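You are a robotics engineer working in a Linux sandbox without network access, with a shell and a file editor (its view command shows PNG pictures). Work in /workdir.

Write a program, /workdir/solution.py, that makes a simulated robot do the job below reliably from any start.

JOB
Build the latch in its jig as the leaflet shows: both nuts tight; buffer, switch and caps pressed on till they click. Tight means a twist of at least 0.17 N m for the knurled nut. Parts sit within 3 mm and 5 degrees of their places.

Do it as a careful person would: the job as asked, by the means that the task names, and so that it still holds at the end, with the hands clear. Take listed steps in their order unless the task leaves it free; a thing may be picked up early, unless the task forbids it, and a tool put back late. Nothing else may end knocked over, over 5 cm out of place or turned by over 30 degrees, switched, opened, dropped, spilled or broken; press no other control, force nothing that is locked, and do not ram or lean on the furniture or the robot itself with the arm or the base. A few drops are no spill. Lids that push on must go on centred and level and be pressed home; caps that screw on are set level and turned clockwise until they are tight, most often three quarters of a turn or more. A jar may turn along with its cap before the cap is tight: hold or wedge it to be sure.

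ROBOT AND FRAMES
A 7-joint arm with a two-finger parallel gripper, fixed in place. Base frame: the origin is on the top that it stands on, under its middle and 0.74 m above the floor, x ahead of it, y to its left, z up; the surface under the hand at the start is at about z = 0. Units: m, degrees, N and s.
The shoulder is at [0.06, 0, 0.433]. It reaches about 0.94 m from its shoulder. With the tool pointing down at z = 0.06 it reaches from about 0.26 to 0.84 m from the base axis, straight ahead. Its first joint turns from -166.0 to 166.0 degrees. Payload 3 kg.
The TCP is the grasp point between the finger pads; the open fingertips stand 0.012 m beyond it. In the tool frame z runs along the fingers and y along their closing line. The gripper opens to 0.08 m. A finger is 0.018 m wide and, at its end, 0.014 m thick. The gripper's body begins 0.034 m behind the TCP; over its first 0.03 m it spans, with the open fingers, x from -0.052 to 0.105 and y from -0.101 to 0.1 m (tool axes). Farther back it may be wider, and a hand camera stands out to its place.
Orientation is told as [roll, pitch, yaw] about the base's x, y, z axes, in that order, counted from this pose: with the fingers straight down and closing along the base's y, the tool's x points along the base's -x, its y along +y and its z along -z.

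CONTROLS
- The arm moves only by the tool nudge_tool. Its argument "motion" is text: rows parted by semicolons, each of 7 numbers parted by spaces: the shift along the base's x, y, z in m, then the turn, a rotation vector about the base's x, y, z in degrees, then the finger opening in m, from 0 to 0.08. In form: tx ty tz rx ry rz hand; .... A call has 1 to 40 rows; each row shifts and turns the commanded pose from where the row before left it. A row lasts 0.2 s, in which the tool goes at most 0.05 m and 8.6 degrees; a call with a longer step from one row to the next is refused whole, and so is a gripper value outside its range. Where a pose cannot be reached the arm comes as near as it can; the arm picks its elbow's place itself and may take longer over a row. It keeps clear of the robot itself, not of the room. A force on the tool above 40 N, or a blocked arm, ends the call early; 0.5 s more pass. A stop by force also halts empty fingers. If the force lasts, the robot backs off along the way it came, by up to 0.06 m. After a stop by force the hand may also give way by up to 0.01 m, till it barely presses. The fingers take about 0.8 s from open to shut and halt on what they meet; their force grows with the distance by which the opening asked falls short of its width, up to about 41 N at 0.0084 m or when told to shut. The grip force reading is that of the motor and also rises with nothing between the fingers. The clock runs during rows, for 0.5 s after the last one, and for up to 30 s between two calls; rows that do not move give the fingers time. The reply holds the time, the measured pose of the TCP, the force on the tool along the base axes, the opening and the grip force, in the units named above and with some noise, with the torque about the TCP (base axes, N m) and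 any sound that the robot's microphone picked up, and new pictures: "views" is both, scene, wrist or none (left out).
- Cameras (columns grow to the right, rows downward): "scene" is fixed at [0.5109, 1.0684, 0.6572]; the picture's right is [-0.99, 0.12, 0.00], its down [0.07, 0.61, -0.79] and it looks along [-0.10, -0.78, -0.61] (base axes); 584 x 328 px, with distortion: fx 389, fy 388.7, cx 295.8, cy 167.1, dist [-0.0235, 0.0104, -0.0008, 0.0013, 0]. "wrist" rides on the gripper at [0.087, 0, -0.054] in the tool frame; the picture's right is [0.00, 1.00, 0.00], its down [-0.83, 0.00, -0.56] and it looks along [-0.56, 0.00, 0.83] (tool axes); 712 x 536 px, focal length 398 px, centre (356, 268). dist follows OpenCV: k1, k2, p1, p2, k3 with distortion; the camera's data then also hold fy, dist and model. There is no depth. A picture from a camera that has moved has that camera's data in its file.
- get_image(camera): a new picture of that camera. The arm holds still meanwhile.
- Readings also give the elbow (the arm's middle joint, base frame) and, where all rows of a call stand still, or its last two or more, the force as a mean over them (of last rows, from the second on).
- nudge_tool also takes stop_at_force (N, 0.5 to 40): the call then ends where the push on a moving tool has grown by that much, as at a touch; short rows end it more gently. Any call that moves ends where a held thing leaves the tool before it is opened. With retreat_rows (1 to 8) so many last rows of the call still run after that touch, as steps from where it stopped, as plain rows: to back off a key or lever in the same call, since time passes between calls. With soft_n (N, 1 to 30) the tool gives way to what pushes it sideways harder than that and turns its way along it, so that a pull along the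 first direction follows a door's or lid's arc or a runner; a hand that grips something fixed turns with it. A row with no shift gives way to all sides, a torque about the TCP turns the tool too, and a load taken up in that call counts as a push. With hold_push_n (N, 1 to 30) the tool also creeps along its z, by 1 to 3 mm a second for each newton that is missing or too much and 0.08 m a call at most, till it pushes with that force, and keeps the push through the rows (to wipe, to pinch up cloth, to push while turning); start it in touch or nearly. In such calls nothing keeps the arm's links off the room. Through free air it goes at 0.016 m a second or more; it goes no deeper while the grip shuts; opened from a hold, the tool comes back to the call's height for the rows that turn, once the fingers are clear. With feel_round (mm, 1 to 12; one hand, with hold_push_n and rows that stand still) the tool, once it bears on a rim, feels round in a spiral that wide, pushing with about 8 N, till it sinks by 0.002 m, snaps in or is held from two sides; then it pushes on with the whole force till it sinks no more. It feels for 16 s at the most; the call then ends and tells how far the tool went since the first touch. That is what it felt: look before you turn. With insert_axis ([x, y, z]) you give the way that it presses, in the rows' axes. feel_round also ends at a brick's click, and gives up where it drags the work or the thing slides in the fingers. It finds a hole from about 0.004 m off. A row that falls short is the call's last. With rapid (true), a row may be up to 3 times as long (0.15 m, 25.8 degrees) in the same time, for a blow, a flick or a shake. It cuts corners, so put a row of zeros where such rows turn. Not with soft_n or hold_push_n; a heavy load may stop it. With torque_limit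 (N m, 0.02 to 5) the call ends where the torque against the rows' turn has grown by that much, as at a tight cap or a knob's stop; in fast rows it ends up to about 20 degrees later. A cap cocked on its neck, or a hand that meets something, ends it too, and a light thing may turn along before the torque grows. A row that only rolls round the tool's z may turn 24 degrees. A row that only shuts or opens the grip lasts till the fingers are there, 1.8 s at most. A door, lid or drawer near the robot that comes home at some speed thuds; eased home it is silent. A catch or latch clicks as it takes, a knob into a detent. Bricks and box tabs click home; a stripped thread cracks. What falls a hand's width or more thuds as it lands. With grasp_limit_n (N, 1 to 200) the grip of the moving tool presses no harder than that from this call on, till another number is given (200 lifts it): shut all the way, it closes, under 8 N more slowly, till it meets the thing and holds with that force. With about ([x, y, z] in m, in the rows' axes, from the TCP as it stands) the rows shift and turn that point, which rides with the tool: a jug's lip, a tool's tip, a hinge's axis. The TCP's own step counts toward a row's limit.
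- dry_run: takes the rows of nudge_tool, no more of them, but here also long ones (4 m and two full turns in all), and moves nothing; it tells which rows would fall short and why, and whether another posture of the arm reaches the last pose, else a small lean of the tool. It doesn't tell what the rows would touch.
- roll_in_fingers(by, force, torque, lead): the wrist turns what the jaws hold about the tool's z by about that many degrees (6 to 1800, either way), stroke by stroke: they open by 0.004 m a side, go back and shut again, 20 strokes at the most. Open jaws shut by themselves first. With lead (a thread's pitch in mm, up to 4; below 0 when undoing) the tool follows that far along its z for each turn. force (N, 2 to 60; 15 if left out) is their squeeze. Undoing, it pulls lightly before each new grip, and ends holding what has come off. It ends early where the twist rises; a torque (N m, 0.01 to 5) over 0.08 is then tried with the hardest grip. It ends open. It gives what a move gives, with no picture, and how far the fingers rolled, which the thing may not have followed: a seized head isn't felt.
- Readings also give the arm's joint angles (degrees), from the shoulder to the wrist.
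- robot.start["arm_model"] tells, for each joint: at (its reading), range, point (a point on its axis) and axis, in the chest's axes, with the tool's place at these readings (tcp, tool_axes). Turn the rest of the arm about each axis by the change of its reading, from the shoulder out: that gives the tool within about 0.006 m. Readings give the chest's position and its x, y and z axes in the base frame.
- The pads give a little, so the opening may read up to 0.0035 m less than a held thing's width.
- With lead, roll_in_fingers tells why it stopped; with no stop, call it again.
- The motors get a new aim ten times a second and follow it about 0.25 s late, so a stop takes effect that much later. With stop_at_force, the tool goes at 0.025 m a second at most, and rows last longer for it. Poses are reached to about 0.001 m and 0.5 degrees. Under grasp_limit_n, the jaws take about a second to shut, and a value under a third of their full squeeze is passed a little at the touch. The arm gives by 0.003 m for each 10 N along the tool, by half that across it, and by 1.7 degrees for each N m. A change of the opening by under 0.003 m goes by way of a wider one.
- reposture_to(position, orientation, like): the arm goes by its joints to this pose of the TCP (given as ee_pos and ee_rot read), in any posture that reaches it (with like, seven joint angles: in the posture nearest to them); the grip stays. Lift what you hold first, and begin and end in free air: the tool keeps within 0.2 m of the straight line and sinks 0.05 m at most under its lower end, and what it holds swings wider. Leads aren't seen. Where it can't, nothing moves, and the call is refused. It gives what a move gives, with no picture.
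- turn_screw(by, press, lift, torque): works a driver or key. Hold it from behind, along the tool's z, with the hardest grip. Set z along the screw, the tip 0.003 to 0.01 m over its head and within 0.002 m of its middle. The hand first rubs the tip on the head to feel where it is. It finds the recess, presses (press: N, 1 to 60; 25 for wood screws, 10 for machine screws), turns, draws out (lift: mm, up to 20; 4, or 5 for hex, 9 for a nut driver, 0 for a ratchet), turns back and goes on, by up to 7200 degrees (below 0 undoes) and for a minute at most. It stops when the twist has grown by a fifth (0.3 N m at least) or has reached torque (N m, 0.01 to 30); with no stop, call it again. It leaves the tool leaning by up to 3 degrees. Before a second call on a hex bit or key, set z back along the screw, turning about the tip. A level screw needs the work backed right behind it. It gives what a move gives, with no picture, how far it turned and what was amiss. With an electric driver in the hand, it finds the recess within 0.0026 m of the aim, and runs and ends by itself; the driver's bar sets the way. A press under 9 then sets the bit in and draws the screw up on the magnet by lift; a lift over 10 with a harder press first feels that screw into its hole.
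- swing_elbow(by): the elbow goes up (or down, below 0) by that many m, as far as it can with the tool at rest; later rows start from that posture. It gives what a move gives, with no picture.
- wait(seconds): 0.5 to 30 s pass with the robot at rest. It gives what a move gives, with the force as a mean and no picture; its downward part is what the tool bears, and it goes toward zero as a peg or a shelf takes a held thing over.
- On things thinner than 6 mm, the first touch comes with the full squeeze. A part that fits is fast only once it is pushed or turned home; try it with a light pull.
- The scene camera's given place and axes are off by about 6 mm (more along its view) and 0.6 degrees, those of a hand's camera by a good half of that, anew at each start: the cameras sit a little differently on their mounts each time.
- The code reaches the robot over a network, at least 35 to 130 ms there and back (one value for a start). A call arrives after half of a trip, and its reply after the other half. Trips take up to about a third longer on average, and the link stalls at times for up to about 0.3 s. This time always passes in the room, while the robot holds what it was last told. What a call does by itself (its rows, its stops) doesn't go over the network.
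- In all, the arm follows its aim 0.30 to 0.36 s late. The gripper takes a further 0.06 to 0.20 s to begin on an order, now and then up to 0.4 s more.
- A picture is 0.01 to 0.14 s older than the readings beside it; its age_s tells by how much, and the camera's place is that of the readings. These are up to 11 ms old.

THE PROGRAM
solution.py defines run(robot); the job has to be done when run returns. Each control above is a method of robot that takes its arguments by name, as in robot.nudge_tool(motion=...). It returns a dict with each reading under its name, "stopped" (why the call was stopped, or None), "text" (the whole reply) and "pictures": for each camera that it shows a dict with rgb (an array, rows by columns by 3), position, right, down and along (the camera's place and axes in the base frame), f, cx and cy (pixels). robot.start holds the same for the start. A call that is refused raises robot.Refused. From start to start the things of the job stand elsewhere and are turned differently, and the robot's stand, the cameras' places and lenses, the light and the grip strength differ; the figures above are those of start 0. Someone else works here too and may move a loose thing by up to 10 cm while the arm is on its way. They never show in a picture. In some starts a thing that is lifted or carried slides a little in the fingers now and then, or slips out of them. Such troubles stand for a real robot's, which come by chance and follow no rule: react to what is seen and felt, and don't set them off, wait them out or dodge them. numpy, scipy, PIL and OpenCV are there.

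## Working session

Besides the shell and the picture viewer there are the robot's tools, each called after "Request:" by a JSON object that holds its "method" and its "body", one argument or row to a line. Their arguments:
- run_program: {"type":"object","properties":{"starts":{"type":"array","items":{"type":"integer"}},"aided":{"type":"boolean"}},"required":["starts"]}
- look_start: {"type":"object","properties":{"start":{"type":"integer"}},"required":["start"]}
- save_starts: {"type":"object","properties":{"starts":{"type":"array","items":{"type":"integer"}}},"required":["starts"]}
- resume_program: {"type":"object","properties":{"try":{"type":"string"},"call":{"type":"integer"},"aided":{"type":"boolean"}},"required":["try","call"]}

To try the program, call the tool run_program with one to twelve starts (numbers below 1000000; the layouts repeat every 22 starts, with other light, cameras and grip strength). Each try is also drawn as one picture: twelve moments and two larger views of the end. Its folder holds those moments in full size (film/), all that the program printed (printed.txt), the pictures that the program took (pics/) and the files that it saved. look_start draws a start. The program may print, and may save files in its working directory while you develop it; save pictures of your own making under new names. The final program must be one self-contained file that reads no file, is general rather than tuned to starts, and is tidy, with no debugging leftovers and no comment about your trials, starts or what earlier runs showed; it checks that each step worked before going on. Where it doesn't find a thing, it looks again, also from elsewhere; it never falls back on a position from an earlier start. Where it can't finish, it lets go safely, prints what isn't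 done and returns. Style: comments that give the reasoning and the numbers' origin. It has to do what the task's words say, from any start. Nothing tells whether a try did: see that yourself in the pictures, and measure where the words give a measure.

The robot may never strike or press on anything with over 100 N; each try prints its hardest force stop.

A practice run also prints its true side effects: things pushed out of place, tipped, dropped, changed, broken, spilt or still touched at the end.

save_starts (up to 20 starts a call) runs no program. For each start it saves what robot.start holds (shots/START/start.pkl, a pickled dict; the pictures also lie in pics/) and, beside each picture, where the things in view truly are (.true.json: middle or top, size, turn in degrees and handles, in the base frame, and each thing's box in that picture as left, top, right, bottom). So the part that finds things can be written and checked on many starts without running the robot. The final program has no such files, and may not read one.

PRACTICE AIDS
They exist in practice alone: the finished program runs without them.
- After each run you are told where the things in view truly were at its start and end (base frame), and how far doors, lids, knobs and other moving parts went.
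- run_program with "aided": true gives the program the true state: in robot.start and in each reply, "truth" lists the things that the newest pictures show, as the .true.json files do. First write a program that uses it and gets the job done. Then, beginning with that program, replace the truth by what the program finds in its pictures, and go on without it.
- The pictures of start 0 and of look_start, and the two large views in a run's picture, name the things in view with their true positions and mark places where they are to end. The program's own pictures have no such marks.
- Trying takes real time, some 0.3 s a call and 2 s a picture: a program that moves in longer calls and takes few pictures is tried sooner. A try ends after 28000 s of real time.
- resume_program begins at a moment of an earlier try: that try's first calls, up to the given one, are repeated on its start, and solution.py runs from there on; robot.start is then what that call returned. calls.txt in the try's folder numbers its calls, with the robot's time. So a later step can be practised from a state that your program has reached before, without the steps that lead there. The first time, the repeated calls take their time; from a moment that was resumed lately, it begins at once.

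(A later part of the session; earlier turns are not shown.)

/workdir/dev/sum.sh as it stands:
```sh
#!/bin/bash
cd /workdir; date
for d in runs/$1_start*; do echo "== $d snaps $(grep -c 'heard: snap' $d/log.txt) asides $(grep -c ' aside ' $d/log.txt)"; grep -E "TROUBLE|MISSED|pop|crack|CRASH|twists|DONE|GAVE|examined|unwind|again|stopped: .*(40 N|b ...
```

Request:
{"method": "run_program", "body": {
  "starts": [63,64,65,66,67,68,69,70]
}}

```text
start 63: the program ran to its end; ended at 855 s after 332 calls; force stops 0; side effects: none; picture: runs/034_start63/film.png
truly, at the start (base frame, m): back plate middle [0.773, 0.267, 0.019], turned -116.0 degrees; forked claw middle [0.222, -0.088, 0.005], turned 23.0 degrees; pawl middle [0.433, 0.253, 0.014], turned 143.0 degrees; flanged bush middle [0.669, 0.153, 0.01], turned -4.0 degrees; coil spring middle [0.321, 0.163, 0.004], turned 165.0 degrees; spacer sleeve middle [0.844, 0.119, 0.01], turned -30.0 degrees; flanged bush middle [0.57, 0.375, 0.01], turned -95.0 degrees; coil spring middle [0.583, 0.01, 0.004], turned 150.0 degrees; spacer sleeve middle [0.673, 0.326, 0.01], turned 169.0 degrees; cover plate middle [0.45, -0.009, 0.01], turned -157.0 degrees; release lever middle [0.332, -0.146, 0.011], turned 162.0 degrees; rubber buffer middle [0.642, 0.273, 0.008], turned 87.0 degrees; sensor switch middle [0.652, 0.442, 0.008], turned 124.0 degrees; knurled nut middle [0.372, 0.064, 0.008], turned 32.0 degrees; push cap middle [0.726, 0.329, 0.007], turned -136.0 degrees; knurled nut middle [0.324, -0.055, 0.008], turned -172.0 degrees
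truly, at the end (base frame, m): back plate middle [0.551, 0.155, 0.039], turned -135.0 degrees; forked claw middle [0.222, -0.088, 0.005], turned 23.0 degrees; pawl middle [0.433, 0.253, 0.014], turned 143.0 degrees; flanged bush middle [0.403, 0.332, 0.01], turned 109.0 degrees; coil spring middle [0.321, 0.163, 0.004], turned 165.0 degrees; spacer sleeve middle [0.844, 0.119, 0.01], turned -30.0 degrees; flanged bush middle [0.573, 0.173, 0.033], turned 9.0 degrees; coil spring middle [0.583, 0.01, 0.004], turned 150.0 degrees; spacer sleeve middle [0.673, 0.326, 0.01], turned 169.0 degrees; cover plate middle [0.45, -0.009, 0.01], turned -157.0 degrees; release lever middle [0.332, -0.146, 0.011], turned 162.0 degrees; rubber buffer middle [0.566, 0.146, 0.031], turned 84.0 degrees; sensor switch middle [0.579, 0.207, 0.031], turned 45.0 degrees; knurled nut middle [0.372, 0.064, 0.008], turned 32.0 degrees; push cap middle [0.726, 0.329, 0.007], turned -136.0 degrees; knurled nut middle [0.324, -0.055, 0.008], turned -172.0 degrees
gave up the flanged bush did not go on

start 64: the program ran to its end; ended at 1175 s after 561 calls; force stops 0; side effects: none; picture: runs/034_start64/film.png
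truly, at the start (base frame, m): back plate middle [0.353, 0.619, 0.019], turned -67.0 degrees; forked claw middle [0.388, 0.446, 0.005], turned 42.0 degrees; pawl middle [0.139, 0.397, 0.014], turned -16.0 degrees; flanged bush middle [0.141, 0.541, 0.01], turned -49.0 degrees; coil spring middle [0.237, 0.234, 0.004], turned 118.0 degrees; spacer sleeve middle [0.122, 0.246, 0.01], turned -123.0 degrees; flanged bush middle [0.211, 0.35, 0.01], turned 34.0 degrees; coil spring middle [0.195, 0.196, 0.004], turned 124.0 degrees; spacer sleeve middle [0.197, 0.456, 0.01], turned -95.0 degrees; cover plate middle [0.393, 0.149, 0.01], turned 105.0 degrees; release lever middle [0.026, 0.261, 0.011], turned 164.0 degrees; rubber buffer middle [0.154, 0.214, 0.008], turned -1.0 degrees; sensor switch middle [0.266, 0.672, 0.008], turned -74.0 degrees; knurled nut middle [0.256, 0.164, 0.008], turned -2.0 degrees; push cap middle [0.069, 0.502, 0.007], turned -132.0 degrees; knurled nut middle [0.245, -0.059, 0.008], turned -150.0 degrees
truly, at the end (base frame, m): back plate middle [0.28, 0.4, 0.039], turned -90.0 degrees; forked claw middle [0.274, 0.416, 0.029], turned -90.0 degrees; pawl middle [0.281, 0.374, 0.039], turned -88.0 degrees; spacer sleeve middle [0.288, 0.461, 0.033], turned -79.0 degrees; cover plate middle [0.279, 0.399, 0.053], turned -90.0 degrees; release lever middle [0.293, 0.363, 0.056], turned -91.0 degrees; sensor switch middle [0.263, 0.456, 0.031], turned -89.0 degrees; knurled nut middle [0.289, 0.461, 0.053], turned -43.0 degrees; push cap middle [0.286, 0.37, 0.057], turned 178.0 degrees; knurled nut middle [0.267, 0.34, 0.053], turned -156.0 degrees; push cap middle [0.282, 0.428, 0.054], turned 52.0 degrees; leaflet middle [0.559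, 0.419, 0.133], turned -92.0 degrees

start 65: the program ran to its end; ended at 1143 s after 610 calls; force stops 0; side effects: none; picture: runs/034_start65/film.png
truly, at the start (base frame, m): back plate middle [0.781, 0.394, 0.019], turned 123.0 degrees; forked claw middle [0.505, 0.35, 0.005], turned 5.0 degrees; pawl middle [0.362, 0.269, 0.014], turned 10.0 degrees; flanged bush middle [0.676, 0.31, 0.01], turned -149.0 degrees; coil spring middle [0.391, 0.202, 0.004], turned 130.0 degrees; spacer sleeve middle [0.427, 0.465, 0.01], turned 145.0 degrees; flanged bush middle [0.427, 0.33, 0.01], turned 50.0 degrees; coil spring middle [0.249, 0.334, 0.004], turned -39.0 degrees; spacer sleeve middle [0.611, 0.422, 0.01], turned 81.0 degrees; cover plate middle [0.359, -0.066, 0.01], turned -61.0 degrees; release lever middle [0.179, 0.046, 0.011], turned 31.0 degrees; rubber buffer middle [0.428, 0.417, 0.008], turned -141.0 degrees; sensor switch middle [0.592, 0.137, 0.008], turned -93.0 degrees; knurled nut middle [0.305, -0.149, 0.008], turned -113.0 degrees; push cap middle [0.577, 0.551, 0.007], turned -81.0 degrees; knurled nut middle [0.439, 0.116, 0.008], turned 44.0 degrees
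truly, at the end (base frame, m): back plate middle [0.552, 0.226, 0.039], turned -135.0 degrees; forked claw middle [0.559, 0.242, 0.029], turned -135.0 degrees; pawl middle [0.535, 0.208, 0.039], turned -135.0 degrees; cover plate middle [0.552, 0.227, 0.053], turned -136.0 degrees; release lever middle [0.535, 0.191, 0.056], turned -136.0 degrees; sensor switch middle [0.58, 0.278, 0.031], turned -135.0 degrees; knurled nut middle [0.602, 0.263, 0.053], turned -87.0 degrees; push cap middle [0.535, 0.201, 0.057], turned -117.0 degrees; knurled nut middle [0.5, 0.193, 0.053], turned 27.0 degrees; push cap middle [0.573, 0.245, 0.054], turned -23.0 degrees; leaflet middle [0.716, 0.036, 0.133], turned -139.0 degrees

start 66: the program ran to its end; ended at 1150 s after 590 calls; force stops 0; side effects: none; picture: runs/034_start66/film.png
truly, at the start (base frame, m): back plate middle [0.457, 0.548, 0.019], turned -99.0 degrees; forked claw middle [0.63, 0.275, 0.005], turned 109.0 degrees; pawl middle [0.363, 0.32, 0.014], turned 72.0 degrees; flanged bush middle [0.711, 0.427, 0.01], turned 153.0 degrees; coil spring middle [0.399, 0.403, 0.004], turned 165.0 degrees; spacer sleeve middle [0.346, 0.387, 0.01], turned 52.0 degrees; flanged bush middle [0.495, 0.191, 0.01], turned -69.0 degrees; coil spring middle [0.255, 0.319, 0.004], turned 179.0 degrees; spacer sleeve middle [0.654, 0.428, 0.01], turned 69.0 degrees; cover plate middle [0.259, 0.149, 0.01], turned -121.0 degrees; release lever middle [0.263, -0.15, 0.011], turned 120.0 degrees; rubber buffer middle [0.607, 0.53, 0.008], turned 52.0 degrees; sensor switch middle [0.405, 0.137, 0.008], turned -166.0 degrees; knurled nut middle [0.442, 0.086, 0.008], turned -173.0 degrees; push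 cap middle [0.559, 0.445, 0.007], turned -55.0 degrees; knurled nut middle [0.388, 0.001, 0.008], turned -128.0 degrees
truly, at the end (base frame, m): back plate middle [0.481, 0.297, 0.039], turned -135.0 degrees; forked claw middle [0.488, 0.312, 0.029], turned -135.0 degrees; pawl middle [0.463, 0.278, 0.039], turned -135.0 degrees; cover plate middle [0.481, 0.297, 0.053], turned -135.0 degrees; release lever middle [0.464, 0.261, 0.056], turned -135.0 degrees; sensor switch middle [0.509, 0.348, 0.031], turned -135.0 degrees; knurled nut middle [0.429, 0.264, 0.053], turned -178.0 degrees; push cap middle [0.464, 0.271, 0.057], turned -15.0 degrees; knurled nut middle [0.53, 0.333, 0.053], turned -119.0 degrees; push cap middle [0.502, 0.315, 0.054], turned 153.0 degrees; leaflet middle [0.69, 0.06, 0.133], turned -123.0 degrees

start 67: the program ran to its end; ended at 1200 s after 590 calls; force stops 0; side effects: none; picture: runs/034_start67/film.png
truly, at the start (base frame, m): back plate middle [0.343, 0.656, 0.019], turned 90.0 degrees; forked claw middle [0.216, 0.25, 0.005], turned -84.0 degrees; pawl middle [0.122, 0.453, 0.014], turned 93.0 degrees; flanged bush middle [0.171, 0.501, 0.01], turned 94.0 degrees; coil spring middle [0.393, 0.473, 0.004], turned 39.0 degrees; spacer sleeve middle [0.483, 0.635, 0.01], turned 112.0 degrees; flanged bush middle [0.219, 0.612, 0.01], turned 119.0 degrees; coil spring middle [0.35, 0.374, 0.004], turned 110.0 degrees; spacer sleeve middle [0.405, 0.543, 0.01], turned -65.0 degrees; cover plate middle [0.374, 0.221, 0.01], turned -122.0 degrees; release lever middle [0.189, 0.127, 0.011], turned 93.0 degrees; rubber buffer middle [0.366, 0.539, 0.008], turned -142.0 degrees; sensor switch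 middle [0.409, 0.709, 0.008], turned 132.0 degrees; knurled nut middle [0.389, 0.1, 0.008], turned -155.0 degrees; push cap middle [0.155, 0.249, 0.007], turned -59.0 degrees; knurled nut middle [0.429, 0.026, 0.008], turned -141.0 degrees
truly, at the end (base frame, m): back plate middle [0.28, 0.401, 0.039], turned -90.0 degrees; forked claw middle [0.275, 0.417, 0.029], turned -89.0 degrees; pawl middle [0.281, 0.375, 0.039], turned -91.0 degrees; spacer sleeve middle [0.289, 0.462, 0.033], turned 140.0 degrees; cover plate middle [0.279, 0.4, 0.053], turned -90.0 degrees; release lever middle [0.293, 0.364, 0.056], turned -91.0 degrees; sensor switch middle [0.263, 0.457, 0.031], turned 90.0 degrees; knurled nut middle [0.267, 0.341, 0.053], turned -137.0 degrees; push cap middle [0.282, 0.429, 0.054], turned -125.0 degrees; knurled nut middle [0.289, 0.462, 0.053], turned -109.0 degrees; push cap middle [0.286, 0.371, 0.057], turned 140.0 degrees; leaflet middle [0.587, 0.38, 0.133], turned -83.0 degrees

start 68: the program ran to its end; ended at 1069 s after 545 calls; force stops 0; side effects: none; picture: runs/034_start68/film.png
truly, at the start (base frame, m): back plate middle [0.793, 0.396, 0.019], turned 132.0 degrees; forked claw middle [0.15, 0.23, 0.005], turned 23.0 degrees; pawl middle [0.179, -0.083, 0.014], turned -67.0 degrees; flanged bush middle [0.486, 0.4, 0.01], turned -152.0 degrees; coil spring middle [0.27, 0.162, 0.004], turned -96.0 degrees; spacer sleeve middle [0.394, 0.118, 0.01], turned 129.0 degrees; flanged bush middle [0.703, 0.336, 0.01], turned -148.0 degrees; coil spring middle [0.344, 0.126, 0.004], turned -130.0 degrees; spacer sleeve middle [0.46, 0.338, 0.01], turned 97.0 degrees; cover plate middle [0.406,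 0.007, 0.01], turned 61.0 degrees; release lever middle [0.379, -0.152, 0.011], turned 14.0 degrees; rubber buffer middle [0.341, 0.322, 0.008], turned -168.0 degrees; sensor switch middle [0.533, 0.492, 0.008], turned -115.0 degrees; knurled nut middle [0.368, 0.268, 0.008], turned -3.0 degrees; push cap middle [0.643, 0.238, 0.007], turned 138.0 degrees; knurled nut middle [0.284, 0.276, 0.008], turned -80.0 degrees
truly, at the end (base frame, m): back plate middle [0.481, 0.227, 0.039], turned -135.0 degrees; forked claw middle [0.488, 0.242, 0.029], turned -135.0 degrees; pawl middle [0.464, 0.207, 0.039], turned -135.0 degrees; cover plate middle [0.481, 0.227, 0.053], turned -135.0 degrees; release lever middle [0.465, 0.191, 0.056], turned -136.0 degrees; sensor switch middle [0.509, 0.278, 0.031], turned -135.0 degrees; knurled nut middle [0.429, 0.193, 0.053], turned -46.0 degrees; push cap middle [0.502, 0.245, 0.054], turned 113.0 degrees; knurled nut middle [0.53, 0.263, 0.053], turned -131.0 degrees; push cap middle [0.464, 0.201, 0.057], turned 174.0 degrees; leaflet middle [0.694, 0.012, 0.133], turned -132.0 degrees

start 69: the program ran to its end; ended at 2 s after 11 calls; force stops 0; side effects: none; picture: runs/034_start69/film.png
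truly, at the start (base frame, m): back plate middle [0.133, 0.764, 0.019], turned -87.0 degrees; forked claw middle [0.147, 0.239, 0.005], turned -65.0 degrees; pawl middle [0.014, 0.233, 0.014], turned 120.0 degrees; flanged bush middle [0.01, 0.662, 0.01], turned -176.0 degrees; coil spring middle [0.335, 0.354, 0.004], turned -68.0 degrees; spacer sleeve middle [0.103, 0.623, 0.01], turned 18.0 degrees; flanged bush middle [0.228, 0.644, 0.01], turned 56.0 degrees; coil spring middle [0.049, 0.548, 0.004], turned 116.0 degrees; spacer sleeve middle [0.349, 0.569, 0.01], turned -11.0 degrees; cover plate middle [0.287, 0.474, 0.01], turned 91.0 degrees; release lever middle [0.097, 0.374, 0.011], turned 152.0 degrees; rubber buffer middle [0.046, 0.497, 0.008], turned -35.0 degrees; sensor switch middle [0.053, 0.633, 0.008], turned 178.0 degrees; knurled nut middle [-0.085, 0.379, 0.008], turned 147.0 degrees; push cap middle [-0.031, 0.527, 0.007], turned -102.0 degrees; knurled nut middle [0.422, 0.119, 0.008], turned 55.0 degrees
truly, at the end (base frame, m): back plate middle [0.133, 0.764, 0.019], turned -87.0 degrees; forked claw middle [0.147, 0.239, 0.005], turned -65.0 degrees; pawl middle [0.014, 0.233, 0.014], turned 120.0 degrees; flanged bush middle [0.01, 0.662, 0.01], turned -176.0 degrees; coil spring middle [0.335, 0.354, 0.004], turned -68.0 degrees; spacer sleeve middle [0.103, 0.623, 0.01], turned 18.0 degrees; flanged bush middle [0.228, 0.644, 0.01], turned 56.0 degrees; coil spring middle [0.049, 0.548, 0.004], turned 116.0 degrees; spacer sleeve middle [0.349, 0.569, 0.01], turned -11.0 degrees; cover plate middle [0.287, 0.474, 0.01], turned 91.0 degrees; release lever middle [0.097, 0.374, 0.011], turned 152.0 degrees; rubber buffer middle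 [0.046, 0.497, 0.008], turned -35.0 degrees; sensor switch middle [0.053, 0.633, 0.008], turned 178.0 degrees; knurled nut middle [-0.085, 0.379, 0.008], turned 147.0 degrees; push cap middle [-0.031, 0.527, 0.007], turned -102.0 degrees; knurled nut middle [0.422, 0.119, 0.008], turned 55.0 degrees
gave up the leaflet and the jig were not found from above

start 70: the program ran to its end; ended at 1204 s after 598 calls; force stops 0; side effects: none; picture: runs/034_start70/film.png
truly, at the start (base frame, m): back plate middle [0.339, 0.311, 0.019], turned -109.0 degrees; forked claw middle [0.674, 0.246, 0.005], turned 54.0 degrees; pawl middle [0.56, 0.362, 0.014], turned -42.0 degrees; flanged bush middle [0.435, 0.112, 0.01], turned -58.0 degrees; coil spring middle [0.588, 0.183, 0.004], turned 154.0 degrees; spacer sleeve middle [0.257, 0.099, 0.01], turned 162.0 degrees; flanged bush middle [0.474, 0.379, 0.01], turned 44.0 degrees; coil spring middle [0.562, 0.072, 0.004], turned -127.0 degrees; spacer sleeve middle [0.271, 0.482, 0.01], turned -103.0 degrees; cover plate middle [0.714, 0.348, 0.01], turned 164.0 degrees; release lever middle [0.817, 0.228, 0.011], turned -141.0 degrees; rubber buffer middle [0.293, 0.146, 0.008], turned 101.0 degrees; sensor switch middle [0.448, 0.445, 0.008], turned 15.0 degrees; knurled nut middle [0.484, 0.164, 0.008], turned -37.0 degrees; push cap middle [0.567, 0.448, 0.007], turned 109.0 degrees; knurled nut middle [0.74, 0.084, 0.008], turned -92.0 degrees
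truly, at the end (base frame, m): back plate middle [0.5, 0.28, 0.039], turned 0.0 degrees; forked claw middle [0.485, 0.274, 0.029], turned 1.0 degrees; pawl middle [0.526, 0.281, 0.039], turned -1.0 degrees; cover plate middle [0.501, 0.28, 0.053], turned 0.0 degrees; release lever middle [0.537, 0.294, 0.056], turned -2.0 degrees; sensor switch middle [0.444, 0.263, 0.031], turned -1.0 degrees; knurled nut middle [0.439, 0.289, 0.053], turned -48.0 degrees; push cap middle [0.472, 0.282, 0.054], turned 61.0 degrees; knurled nut middle [0.56, 0.267, 0.053], turned -99.0 degrees; push cap middle [0.53, 0.286, 0.057], turned 153.0 degrees; leaflet middle [0.523, 0.594, 0.133], turned -7.0 degrees
```

```bash
cd /workdir; dev/sum.sh 034
```

```text
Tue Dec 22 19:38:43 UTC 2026
== runs/034_start63 snaps 2 asides 8
[50]    stopped: stopped in row 3: it sank and bears again, or is held from two sides; the commanded pose is now the measured one
[69]    stopped: stopped in row 3: it sank and bears again, or is held from two sides; the commanded pose is now the measured one
[82] TROUBLE the rubber buffer cannot be brought to its place [642.5 274.7  47. ] 13.100000000000001 
[106]    stopped: stopped in row 3: it sank and bears again, or is held from two sides; the commanded pose is now the measured one
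[134] examined flanged bush [575. 175.  33.] 3 (array([574.86, 170.79,  23.36]), 180, 0.66, False)
[139] MISSED flanged bush [-0.51 -1.91  2.83] 28.0
[146] examined flanged bush [575. 170.  23.] 3 (array([575.12, 170.92,  23.3 ]), 180, 0.69, False)
[152] MISSED flanged bush [-8.31 11.83 14.99] 24.299999999999997
[160] examined flanged bush [576. 170.  23.] 3 (array([575.59, 170.7 ,  23.05]), 180, 0.68, False)
[160] TROUBLE the flanged bush cannot be reached [577.1 169.  134.7] 80.0 
[176]    stopped: stopped in row 3: it sank and bears again, or is held from two sides; the commanded pose is now the measured one
[176] TROUBLE the flanged bush did not go on [572.5 172.   72.4] 11.9 
[200]    stopped: stopped in row 3: it sank and bears again, or is held from two sides; the commanded pose is now the measured one
[200] TROUBLE the flanged bush did not go on [572.4 173.7  62. ] 12.1 
[224]    stopped: stopped in row 3: it sank and bears again, or is held from two sides; the commanded pose is now the measured one
[224] TROUBLE the flanged bush did not go on [572.1 174.3  61. ] 12.200000000000001 
[248]    stopped: stopped in row 3: it sank and bears again, or is held from two sides; the commanded pose is now the measured one
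[248] TROUBLE the flanged bush did not go on [573.2 172.   62.4] 12.1 
[271]    stopped: stopped in row 3: it sank and bears again, or is held from two sides; the commanded pose is now the measured one
[271] TROUBLE the flanged bush did not go on [572.9 172.9  61. ] 12.1 
[295]    stopped: stopped in row 3: it sank and bears again, or is held from two sides; the commanded pose is now the measured one
[295] TROUBLE the flanged bush did not go on [572.9 172.5  62. ] 11.799999999999999 
[319]    stopped: stopped in row 3: it sank and bears again, or is held from two sides; the commanded pose is now the measured one
[319] TROUBLE the flanged bush did not go on [572.2 172.5  64.3] 12.0 
[319] GAVE UP the flanged bush did not go on
== runs/034_start64 snaps 4 asides 7
[41]    stopped: stopped in row 3: it sank and bears again, or is held from two sides; the commanded pose is now the measured one
[87]    stopped: stopped in row 3: it sank and bears again, or is held from two sides; the commanded pose is now the measured one
[104]    stopped: stopped in row 3: it sank and bears again, or is held from two sides; the commanded pose is now the measured one
[246]    stopped: stopped in row 3: it sank and bears again, or is held from two sides; the commanded pose is now the measured one
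[381]    twists 0.28 34.5
[411]    stopped: stopped in row 3: it sank and bears again, or is held from two sides; the commanded pose is now the measured one
[488]    twists 0.277 34.3
[518]    stopped: stopped in row 3: it sank and bears again, or is held from two sides; the commanded pose is now the measured one
[552]    stopped: stopped in row 3: it sank and bears again, or is held from two sides; the commanded pose is now the measured one
[556] DONE 1168.9
== runs/034_start65 snaps 4 asides 3
[107]    stopped: stopped in row 3: it sank and bears again, or is held from two sides; the commanded pose is now the measured one
[125]    stopped: stopped in row 3: it sank and bears again, or is held from two sides; the commanded pose is now the measured one
[141]    stopped: stopped in row 3: it sank and bears again, or is held from two sides; the commanded pose is now the measured one
[397]    twists 0.247 26.0
[404] examined knurled nut [109.  16.   8.] 0 None
[411] examined knurled nut [442. 117.   8.] 3 (array([439.12, 115.63,   7.45]), 0, 0.73, True)
[539]    twists 0.257 26.1
[583]    stopped: stopped in row 3: it sank and bears again, or is held from two sides; the commanded pose is now the measured one
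[601]    stopped: stopped in row 3: it sank and bears again, or is held from two sides; the commanded pose is now the measured one
[605] DONE 1138.9
== runs/034_start66 snaps 4 asides 2
[48]    stopped: stopped in row 3: it sank and bears again, or is held from two sides; the commanded pose is now the measured one
[66]    stopped: stopped in row 3: it sank and bears again, or is held from two sides; the commanded pose is now the measured one
[84]    stopped: stopped in row 3: it sank and bears again, or is held from two sides; the commanded pose is now the measured one
[103]    stopped: stopped in row 3: it sank and bears again, or is held from two sides; the commanded pose is now the measured one
[135]    stopped: stopped in row 3: it sank and bears again, or is held from two sides; the commanded pose is now the measured one
[199]    stopped: stopped in row 3: it sank and bears again, or is held from two sides; the commanded pose is now the measured one
[246]    stopped: stopped in row 3: it sank and bears again, or is held from two sides; the commanded pose is now the measured one
[265]    stopped: stopped in row 3: it sank and bears again, or is held from two sides; the commanded pose is now the measured one
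[349]    twists 0.273 28.6
[367]    stopped: stopped in row 3: it sank and bears again, or is held from two sides; the commanded pose is now the measured one
[515]    twists 0.287 28.9
[545]    stopped: stopped in row 3: it sank and bears again, or is held from two sides; the commanded pose is now the measured one
[581]    stopped: stopped in row 3: it sank and bears again, or is held from two sides; the commanded pose is now the measured one
[585] DONE 1144.8
== runs/034_start67 snaps 4 asides 5
[91]    stopped: stopped in row 3: it sank and bears again, or is held from two sides; the commanded pose is now the measured one
[109]    stopped: stopped in row 3: it sank and bears again, or is held from two sides; the commanded pose is now the measured one
[137] TROUBLE a part slipped out of the fingers [214.7 244.5  46.3] 0.0 
[145] examined forked claw [215. 244.  46.] 3 (array([218.62, 252.62,   4.4 ]), 0, 0.76, True)
[166] examined forked claw [ 30. 477.   5.] 3 (array([ 31.26, 476.84,   4.4 ]), 0, 0.75, True)
[180]    stopped: stopped in row 3: it sank and bears again, or is held from two sides; the commanded pose is now the measured one
[241]    stopped: stopped in row 3: it sank and bears again, or is held from two sides; the commanded pose is now the measured one
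[302]    stopped: stopped in row 3: it sank and bears again, or is held from two sides; the commanded pose is now the measured one
[395]    twists 0.287 30.1
[413]    stopped: stopped in row 3: it sank and bears again, or is held from two sides; the commanded pose is now the measured one
[502]    twists 0.28 30.3
[581]    stopped: stopped in row 3: it sank and bears again, or is held from two sides; the commanded pose is now the measured one
[585] DONE 1195.0
== runs/034_start68 snaps 4 asides 3
[57]    stopped: stopped in row 3: it sank and bears again, or is held from two sides; the commanded pose is now the measured one
[77]    stopped: stopped in row 3: it sank and bears again, or is held from two sides; the commanded pose is now the measured one
[94]    stopped: stopped in row 3: it sank and bears again, or is held from two sides; the commanded pose is now the measured one
[113]    stopped: stopped in row 3: it sank and bears again, or is held from two sides; the commanded pose is now the measured one
[129]    stopped: stopped in row 3: it sank and bears again, or is held from two sides; the commanded pose is now the measured one
[160]    stopped: stopped in row 3: it sank and bears again, or is held from two sides; the commanded pose is now the measured one
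[289] examined knurled nut [284. 276.   7.] 3 (array([284.01, 276.31,   7.45]), 0, 0.73, True)
[383]    twists 0.307 30.9
[400]    stopped: stopped in row 3: it sank and bears again, or is held from two sides; the commanded pose is now the measured one
[489]    twists 0.273 30.6
[536]    stopped: stopped in row 3: it sank and bears again, or is held from two sides; the commanded pose is now the measured one
[540] DONE 1064.1
== runs/034_start69 snaps 0 asides 0
[11] GAVE UP survey the leaflet and the jig were not found from above
== runs/034_start70 snaps 4 asides 3
[59]    stopped: stopped in row 3: it sank and bears again, or is held from two sides; the commanded pose is now the measured one
[76]    stopped: stopped in row 3: it sank and bears again, or is held from two sides; the commanded pose is now the measured one
[96]    stopped: stopped in row 3: it sank and bears again, or is held from two sides; the commanded pose is now the measured one
[112]    stopped: stopped in row 3: it sank and bears again, or is held from two sides; the commanded pose is now the measured one
[142]    stopped: stopped in row 3: it sank and bears again, or is held from two sides; the commanded pose is now the measured one
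[142] TROUBLE the pawl did not go on [515.5 267.5  56.3] 4.2 
[164]    stopped: stopped in row 3: it sank and bears again, or is held from two sides; the commanded pose is now the measured one
[239]    stopped: stopped in row 3: it sank and bears again, or is held from two sides; the commanded pose is now the measured one
[390]    twists 0.277 36.5
[510]    twists 0.273 36.6
[536] TROUBLE a part slipped out of the fingers [520.6 101.   47.1] 0.0 
[544] examined release lever [521. 101.  46.] 3 (array([519.54, 124.13,  10.25]), 0, 0.76, True)
[589]    stopped: stopped in row 3: it sank and bears again, or is held from two sides; the commanded pose is now the measured one
[593] DONE 1199.6
```

```bash
cd /workdir; ls; ls runs | tail -20; wc -l src/*.py; cat dev/sum.sh; ls runs/034_start69; cat runs/034_start69/calls.txt; cat runs/034_start69/printed.txt; cat runs/034_start69/log.txt
```

```text
__pycache__
build.sh
clean.sh
dev
pics
runs
shots
solution.py
src
start0
029_start55
030_start50
031_start46
031_start56
031_start57
031_start58
031_start59
031_start60
031_start61
031_start62
032_start46
033_start58
034_start63
034_start64
034_start65
034_start66
034_start67
034_start68
034_start69
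034_start70
    92 src/a_geom.py
   149 src/b_shape.py
   125 src/c_kit.py
    37 src/d_hand.py
   239 src/e_view.py
   155 src/f_find.py
   169 src/f_stray.py
   184 src/g_arm.py
   146 src/h_room.py
   193 src/i_look.py
   388 src/j_handle.py
   271 src/k_build.py
    17 src/l_run.py
  2165 total
#!/bin/bash
cd /workdir; date
for d in runs/$1_start*; do echo "== $d snaps $(grep -c 'heard: snap' $d/log.txt) asides $(grep -c ' aside ' $d/log.txt)"; grep -E "TROUBLE|MISSED|pop|crack|CRASH|twists|DONE|GAVE|examined|unwind|again|stopped: .*(40 N|blocked)" $d/log.txt | sed -E 's/(twists [0-9.]+ [0-9.]+).*/\1/' | cut -c1-170; done
calls.txt
film
film.png
im0000s.jpg
im0000w.jpg
log.txt
pics
printed.txt
rec.pkl
solution.py
1 1.0 s nudge_tool
2 1.2 s dry_run
3 1.2 s dry_run
4 1.3 s dry_run
5 1.4 s dry_run
6 1.5 s dry_run
7 1.5 s dry_run
8 1.6 s dry_run
9 1.7 s dry_run
10 1.8 s dry_run
11 1.8 s dry_run
gave up the leaflet and the jig were not found from above
[11] GAVE UP survey the leaflet and the jig were not found from above
```

```bash
cd /workdir; cat src/i_look.py
```

```text
# ---------------------------------------------------------------------------------------------
# Getting to know the bench
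# ---------------------------------------------------------------------------------------------

OVERHEAD = 300.0        # with the TCP this high the fingers pass over the leaflet


class Scout:
    """Moves the hand about the room and keeps what it sees there up to date."""

    def __init__(self, robot):
        self.robot, self.arm, self.room = robot, Arm(robot), Room()
        self.held = None            # the thing in the fingers, with its pose in the tool frame
        self.bench_colour = None

    def travel(self, goal, opening=None, look=True, then=()):
        """Goes to a pose through free air, if there is a way and the arm can go on from there
        through the poses `then`. Returns whether it did."""
        arm = self.arm
        if not self.held:
            arm.raise_elbow()
        span = arm.width if self.held else max(arm.width, opening or 0)
        for path in itertools.islice(self.room.routes(arm.aim, goal, span, self.held), 3):
            if arm.can_follow(path + list(then)):
                stopped = arm.follow(path + [goal] * (0 if look else 2), opening, look)
                if not stopped and np.linalg.norm((arm.tool - goal)[:3, 3]) > 2.5:
                    stopped = arm.follow(line(arm.aim, goal) + [goal], look=look)
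                if stopped:
                    raise Trouble(f"the arm was stopped on its way: {stopped}")
                return True
        return False

    def straighten(self):
        """Moves past the shoulder can leave the first and third joints turned against each other, and
        moves with the hand in line with the forearm can leave the wrist turned over; either way a joint
        is then near its stop. That is undone high over the jig, where the hand has room to swing."""
        arm = self.arm
        _, _, upper_arm, _, forearm, *_ = arm.reply["joint angles"]
        if abs(upper_arm) > 70 or abs(forearm) > 110:
            place = (420, stance_of(self.room.jig @ DOWN)[1], OVERHEAD + 50)
            # A wrist that is turned over only gets up there with the fingers pointing outward.
            for inward, spin in itertools.product((0, -30, -55), (stance_of(arm.tool)[3], 0)):
                if self.travel(tool_at((*place, spin, 0, inward)), look=False):
                    arm.unwind(tool_at((*place, 0, 0, 0)))
                    break

    def look(self):
        view = self.arm.view()
        self.bench_colour = view.sort_colours(self.bench_colour)
        return view

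    def note(self, view):
        """Brings the list of loose things up to date from a view."""
        room = self.room
        room.hide_from(view)
        if self.held:
            view.mask(apply(view.tool, self.held.corners))
        taken = [thing.kind for thing in room.fitted + [self.held] if thing]
        for thing in list(room.loose):
            bare, in_sight = share_of(view, thing, view.colours["bench"])
            if bare > 0.6 and in_sight > 0.6:
                room.loose.remove(thing)
        for thing in find_things(view, [kind for kind in KINDS if taken.count(kind) < kind.count]):
            rivals = [other for other in room.loose if thing.overlaps(other)]
            if all(other.stands and (thing.trust > 0.9 * other.trust or
                                     thing.certain and other.kind is thing.kind and not thing.matches(other))
                   for other in rivals):
                room.loose = [other for other in room.loose if other not in rivals] + [thing]
        return view

    def known(self, kind):
        return [thing for thing in self.room.loose if thing.kind is kind and thing.certain]

    def survey(self):
        """Gets to know the jig, the leaflet and all the parts."""
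        self.find_jig()
        views = self.calibrate(self.find_leaflet())
        for view in itertools.chain(views, self.sweep(views)):
            self.note(view)
            if all(len(self.known(kind)) >= kind.count for kind in KINDS):
                break

    def facing(self, spot, distance, yaw, pitch=0.0):
        """The tool pose that has this spot in the middle of the wrist picture."""
        tool = pose(yaw=yaw) @ screw(turn=(0, pitch, 0)) @ DOWN
        return shifted(tool, *(spot - apply(tool @ self.arm.given_mount, (0, 0, distance))))

    def find_jig(self):
        """First with the scene camera; if the label does not show there, from above with the wrist camera."""
        arm = self.arm
        picture = self.robot.start["pictures"]["scene"]
        arm.follow(line(arm.aim, shifted(arm.aim, z=max(0, OVERHEAD - arm.aim[2, 3]))), WIDEST)
        for bearing in (None, 30, -15, 75, -60):
            views = []
            if bearing is not None and self.travel(tool_at((340, bearing, OVERHEAD + 60, 0, 0, 0))):
                views.append(self.look())
                picture = self.robot.get_image(camera="scene")["pictures"]["scene"]
            views.append(View(picture, camera_pose(picture)))
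            views[-1].sort_colours()
            for view in views:
                self.room.jig = find_jig(view)
                if self.room.jig is not None:
                    return
        raise Trouble("the jig was not found")

    def find_leaflet(self):
        """Looks from above the jig towards its back, which also gives a better place for the jig."""
        room = self.room
        for x, y, turn in ((0, 20, 90), (60, -40, 100), (-60, -40, 80), (0, -120, 60), (0, -120, 120), (0, -60, -90)):
            tool = room.jig @ pose(x, y, OVERHEAD, turn) @ DOWN
            if within_reach(tool) and self.travel(tool):
                view = self.look()
                jig = find_jig(view)
                room.jig = room.jig if jig is None else jig
                leaflet = find_leaflet(view, room.jig)
                if leaflet is not None and jig is not None:
                    room.place_leaflet(leaflet)
                    return view
        raise Trouble("the leaflet and the jig were not found from above")

    def calibrate(self, high_view):
        """The camera is not quite where the robot says. Pictures of the jig from all sides and at
        several tilts give both the camera's true place on the hand and the jig's place."""
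        room, views = self.room, [high_view]
        bearing = stance_of(room.jig @ DOWN)[1]
        stances = [(-70, -75, 0, 190), (10, -50, 0, 135), (70, -20, 25, 175), (-70, 30, -12, 180), (70, 75, 0, 160),
                   (-70, 120, 22, 170), (-10, 145, 0, 135), (70, 170, 0, 200)]
        if stance_of(self.arm.tool)[3] > 45:
            stances.reverse()
        for x, spin, pitch, distance in stances:
            for tilt in (pitch, 0):
                tool = self.facing(apply(room.jig, (x, -10, DECK)), distance, bearing + spin, tilt)
                if within_reach(tool) and clearance(tool, WIDEST, room.cloud()) > 10 and self.travel(tool):
                    views.append(self.look())
                    break
        fit = Fit(views, JIG, room.jig, (10, 10, 0, 0, 0, 5), reaches=(40, 40, 30, 30, 20, 20, 14, 9, 6, 4, 3, 2, 2),
                  mount_slack=(5, 5, 8, 0.6, 0.6, 0.6))
        if len(views) < 5 or fit.support < 0.5:
            raise Trouble("the camera could not be calibrated on the jig")
        room.jig, self.arm.mount_error = fit.at, self.arm.mount_error @ fit.mount
        leaflet = find_leaflet(high_view, room.jig)
        if leaflet is not None:
            room.place_leaflet(leaflet)
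        return views

    def sights(self, tool, spots):
        """Which of these spots the wrist camera shows, from this pose, well enough to tell the parts
        apart: at a pixel a millimetre or more, not too aslant and clear of the picture's edge."""
        camera = tool @ self.arm.given_mount
        eye, local = camera[:3, 3], apply(inv(camera), spots)
        seen = (local[:, 2] < 390) & (np.abs(local[:, :2]) < local[:, 2:] * (0.80, 0.58)).all(1)
        seen &= unit(eye - spots)[:, 2] > 0.6
        card = np.array([[(-LEAFLET_WIDTH / 2, 30, 0), (LEAFLET_WIDTH / 2, LEAFLET_DEPTH, LEAFLET_HEIGHT)]])
        for at, boxes in ((tool, finger_boxes(WIDEST - 16) + [[-5], [5]]), (np.eye(4), STAND[None] + [[-4], [4]]),
                          (self.room.leaflet, card), (self.room.jig, np.array([(JIG.low, JIG.high + (0, 0, 10))]))):
            seen[seen] = ~behind_boxes(apply(inv(at), spots[seen]), apply(inv(at), eye), boxes)
        return seen

    def look_round(self, spot):
        """Close views of a spot from three sides. Next to the robot's stand they all come from outside it."""
        bearing, cloud, views = stance_of(pose(*spot) @ DOWN)[1], self.room.cloud(), {}
        for side in (-65, 45, 155)[::1 if stance_of(self.arm.tool)[3] < 45 else -1] + (120, 190):
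            for aside, distance, pitch in itertools.product((0, 25, -25, 45, -45), (190, 240, 290), (12, 30, -5, -17)):
                tool = self.facing(spot, distance, bearing + side + aside, pitch)
                if (len(views) < 3 and all(abs(side + aside - other) > 30 for other in views)
                        and within_reach(tool) and clearance(tool, WIDEST, cloud) > 10
                        and (self.room.over_jig(spot, 15) or self.sights(tool, spot[None])[0]) and self.travel(tool, WIDEST)):
                    views[side + aside] = self.look()
                    break
        return list(views.values())

    def sweep(self, covered=(), near=None):
        """Yields views until the whole field has been seen, each from the pose that shows most of
        what is left; with `near`, the bench round that place comes first."""
        room = self.room
        spots = apply(room.jig, patch(np.r_[FIELD[0], 10], *np.diag(np.r_[FIELD[1] - FIELD[0], 0])[:2], 30))
        spots = spots[np.linalg.norm(spots[:, :2] - SHOULDER[:2], axis=1) < 870]
        worth = np.ones(len(spots)) if near is None else 1 + 20 * (np.linalg.norm(spots - near, axis=1) < 130)
        for view in covered:
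            worth = worth * ~self.sights(view.tool, spots)
        tools = [tool_at((reach, bearing, 200, spin, 0, 0)) @ screw(turn=(0, pitch, 0))
                 for reach in (280, 400, 520, 640) for bearing in range(-50, 101, 15)
                 for spin in range(-90, 181, 45) for pitch in (0, 25)]
        tools = [tool for tool in tools if within_reach(tool)]
        seen = np.array([self.sights(tool, spots) for tool in tools])
        stances, cloud = np.array([stance_of(tool) for tool in tools]), room.cloud()
        while (seen @ worth).max() >= 2:
            effort = np.abs(stances - stance_of(self.arm.tool)) @ (0.2, 2, 0, 1, 1, 1)
            i = np.argmax(seen @ worth / (400 + effort))
            if clearance(tools[i], WIDEST, cloud) > 15 and self.travel(tools[i], WIDEST):
                worth = worth * ~seen[i]
                yield self.look()
            seen[i] = False
```

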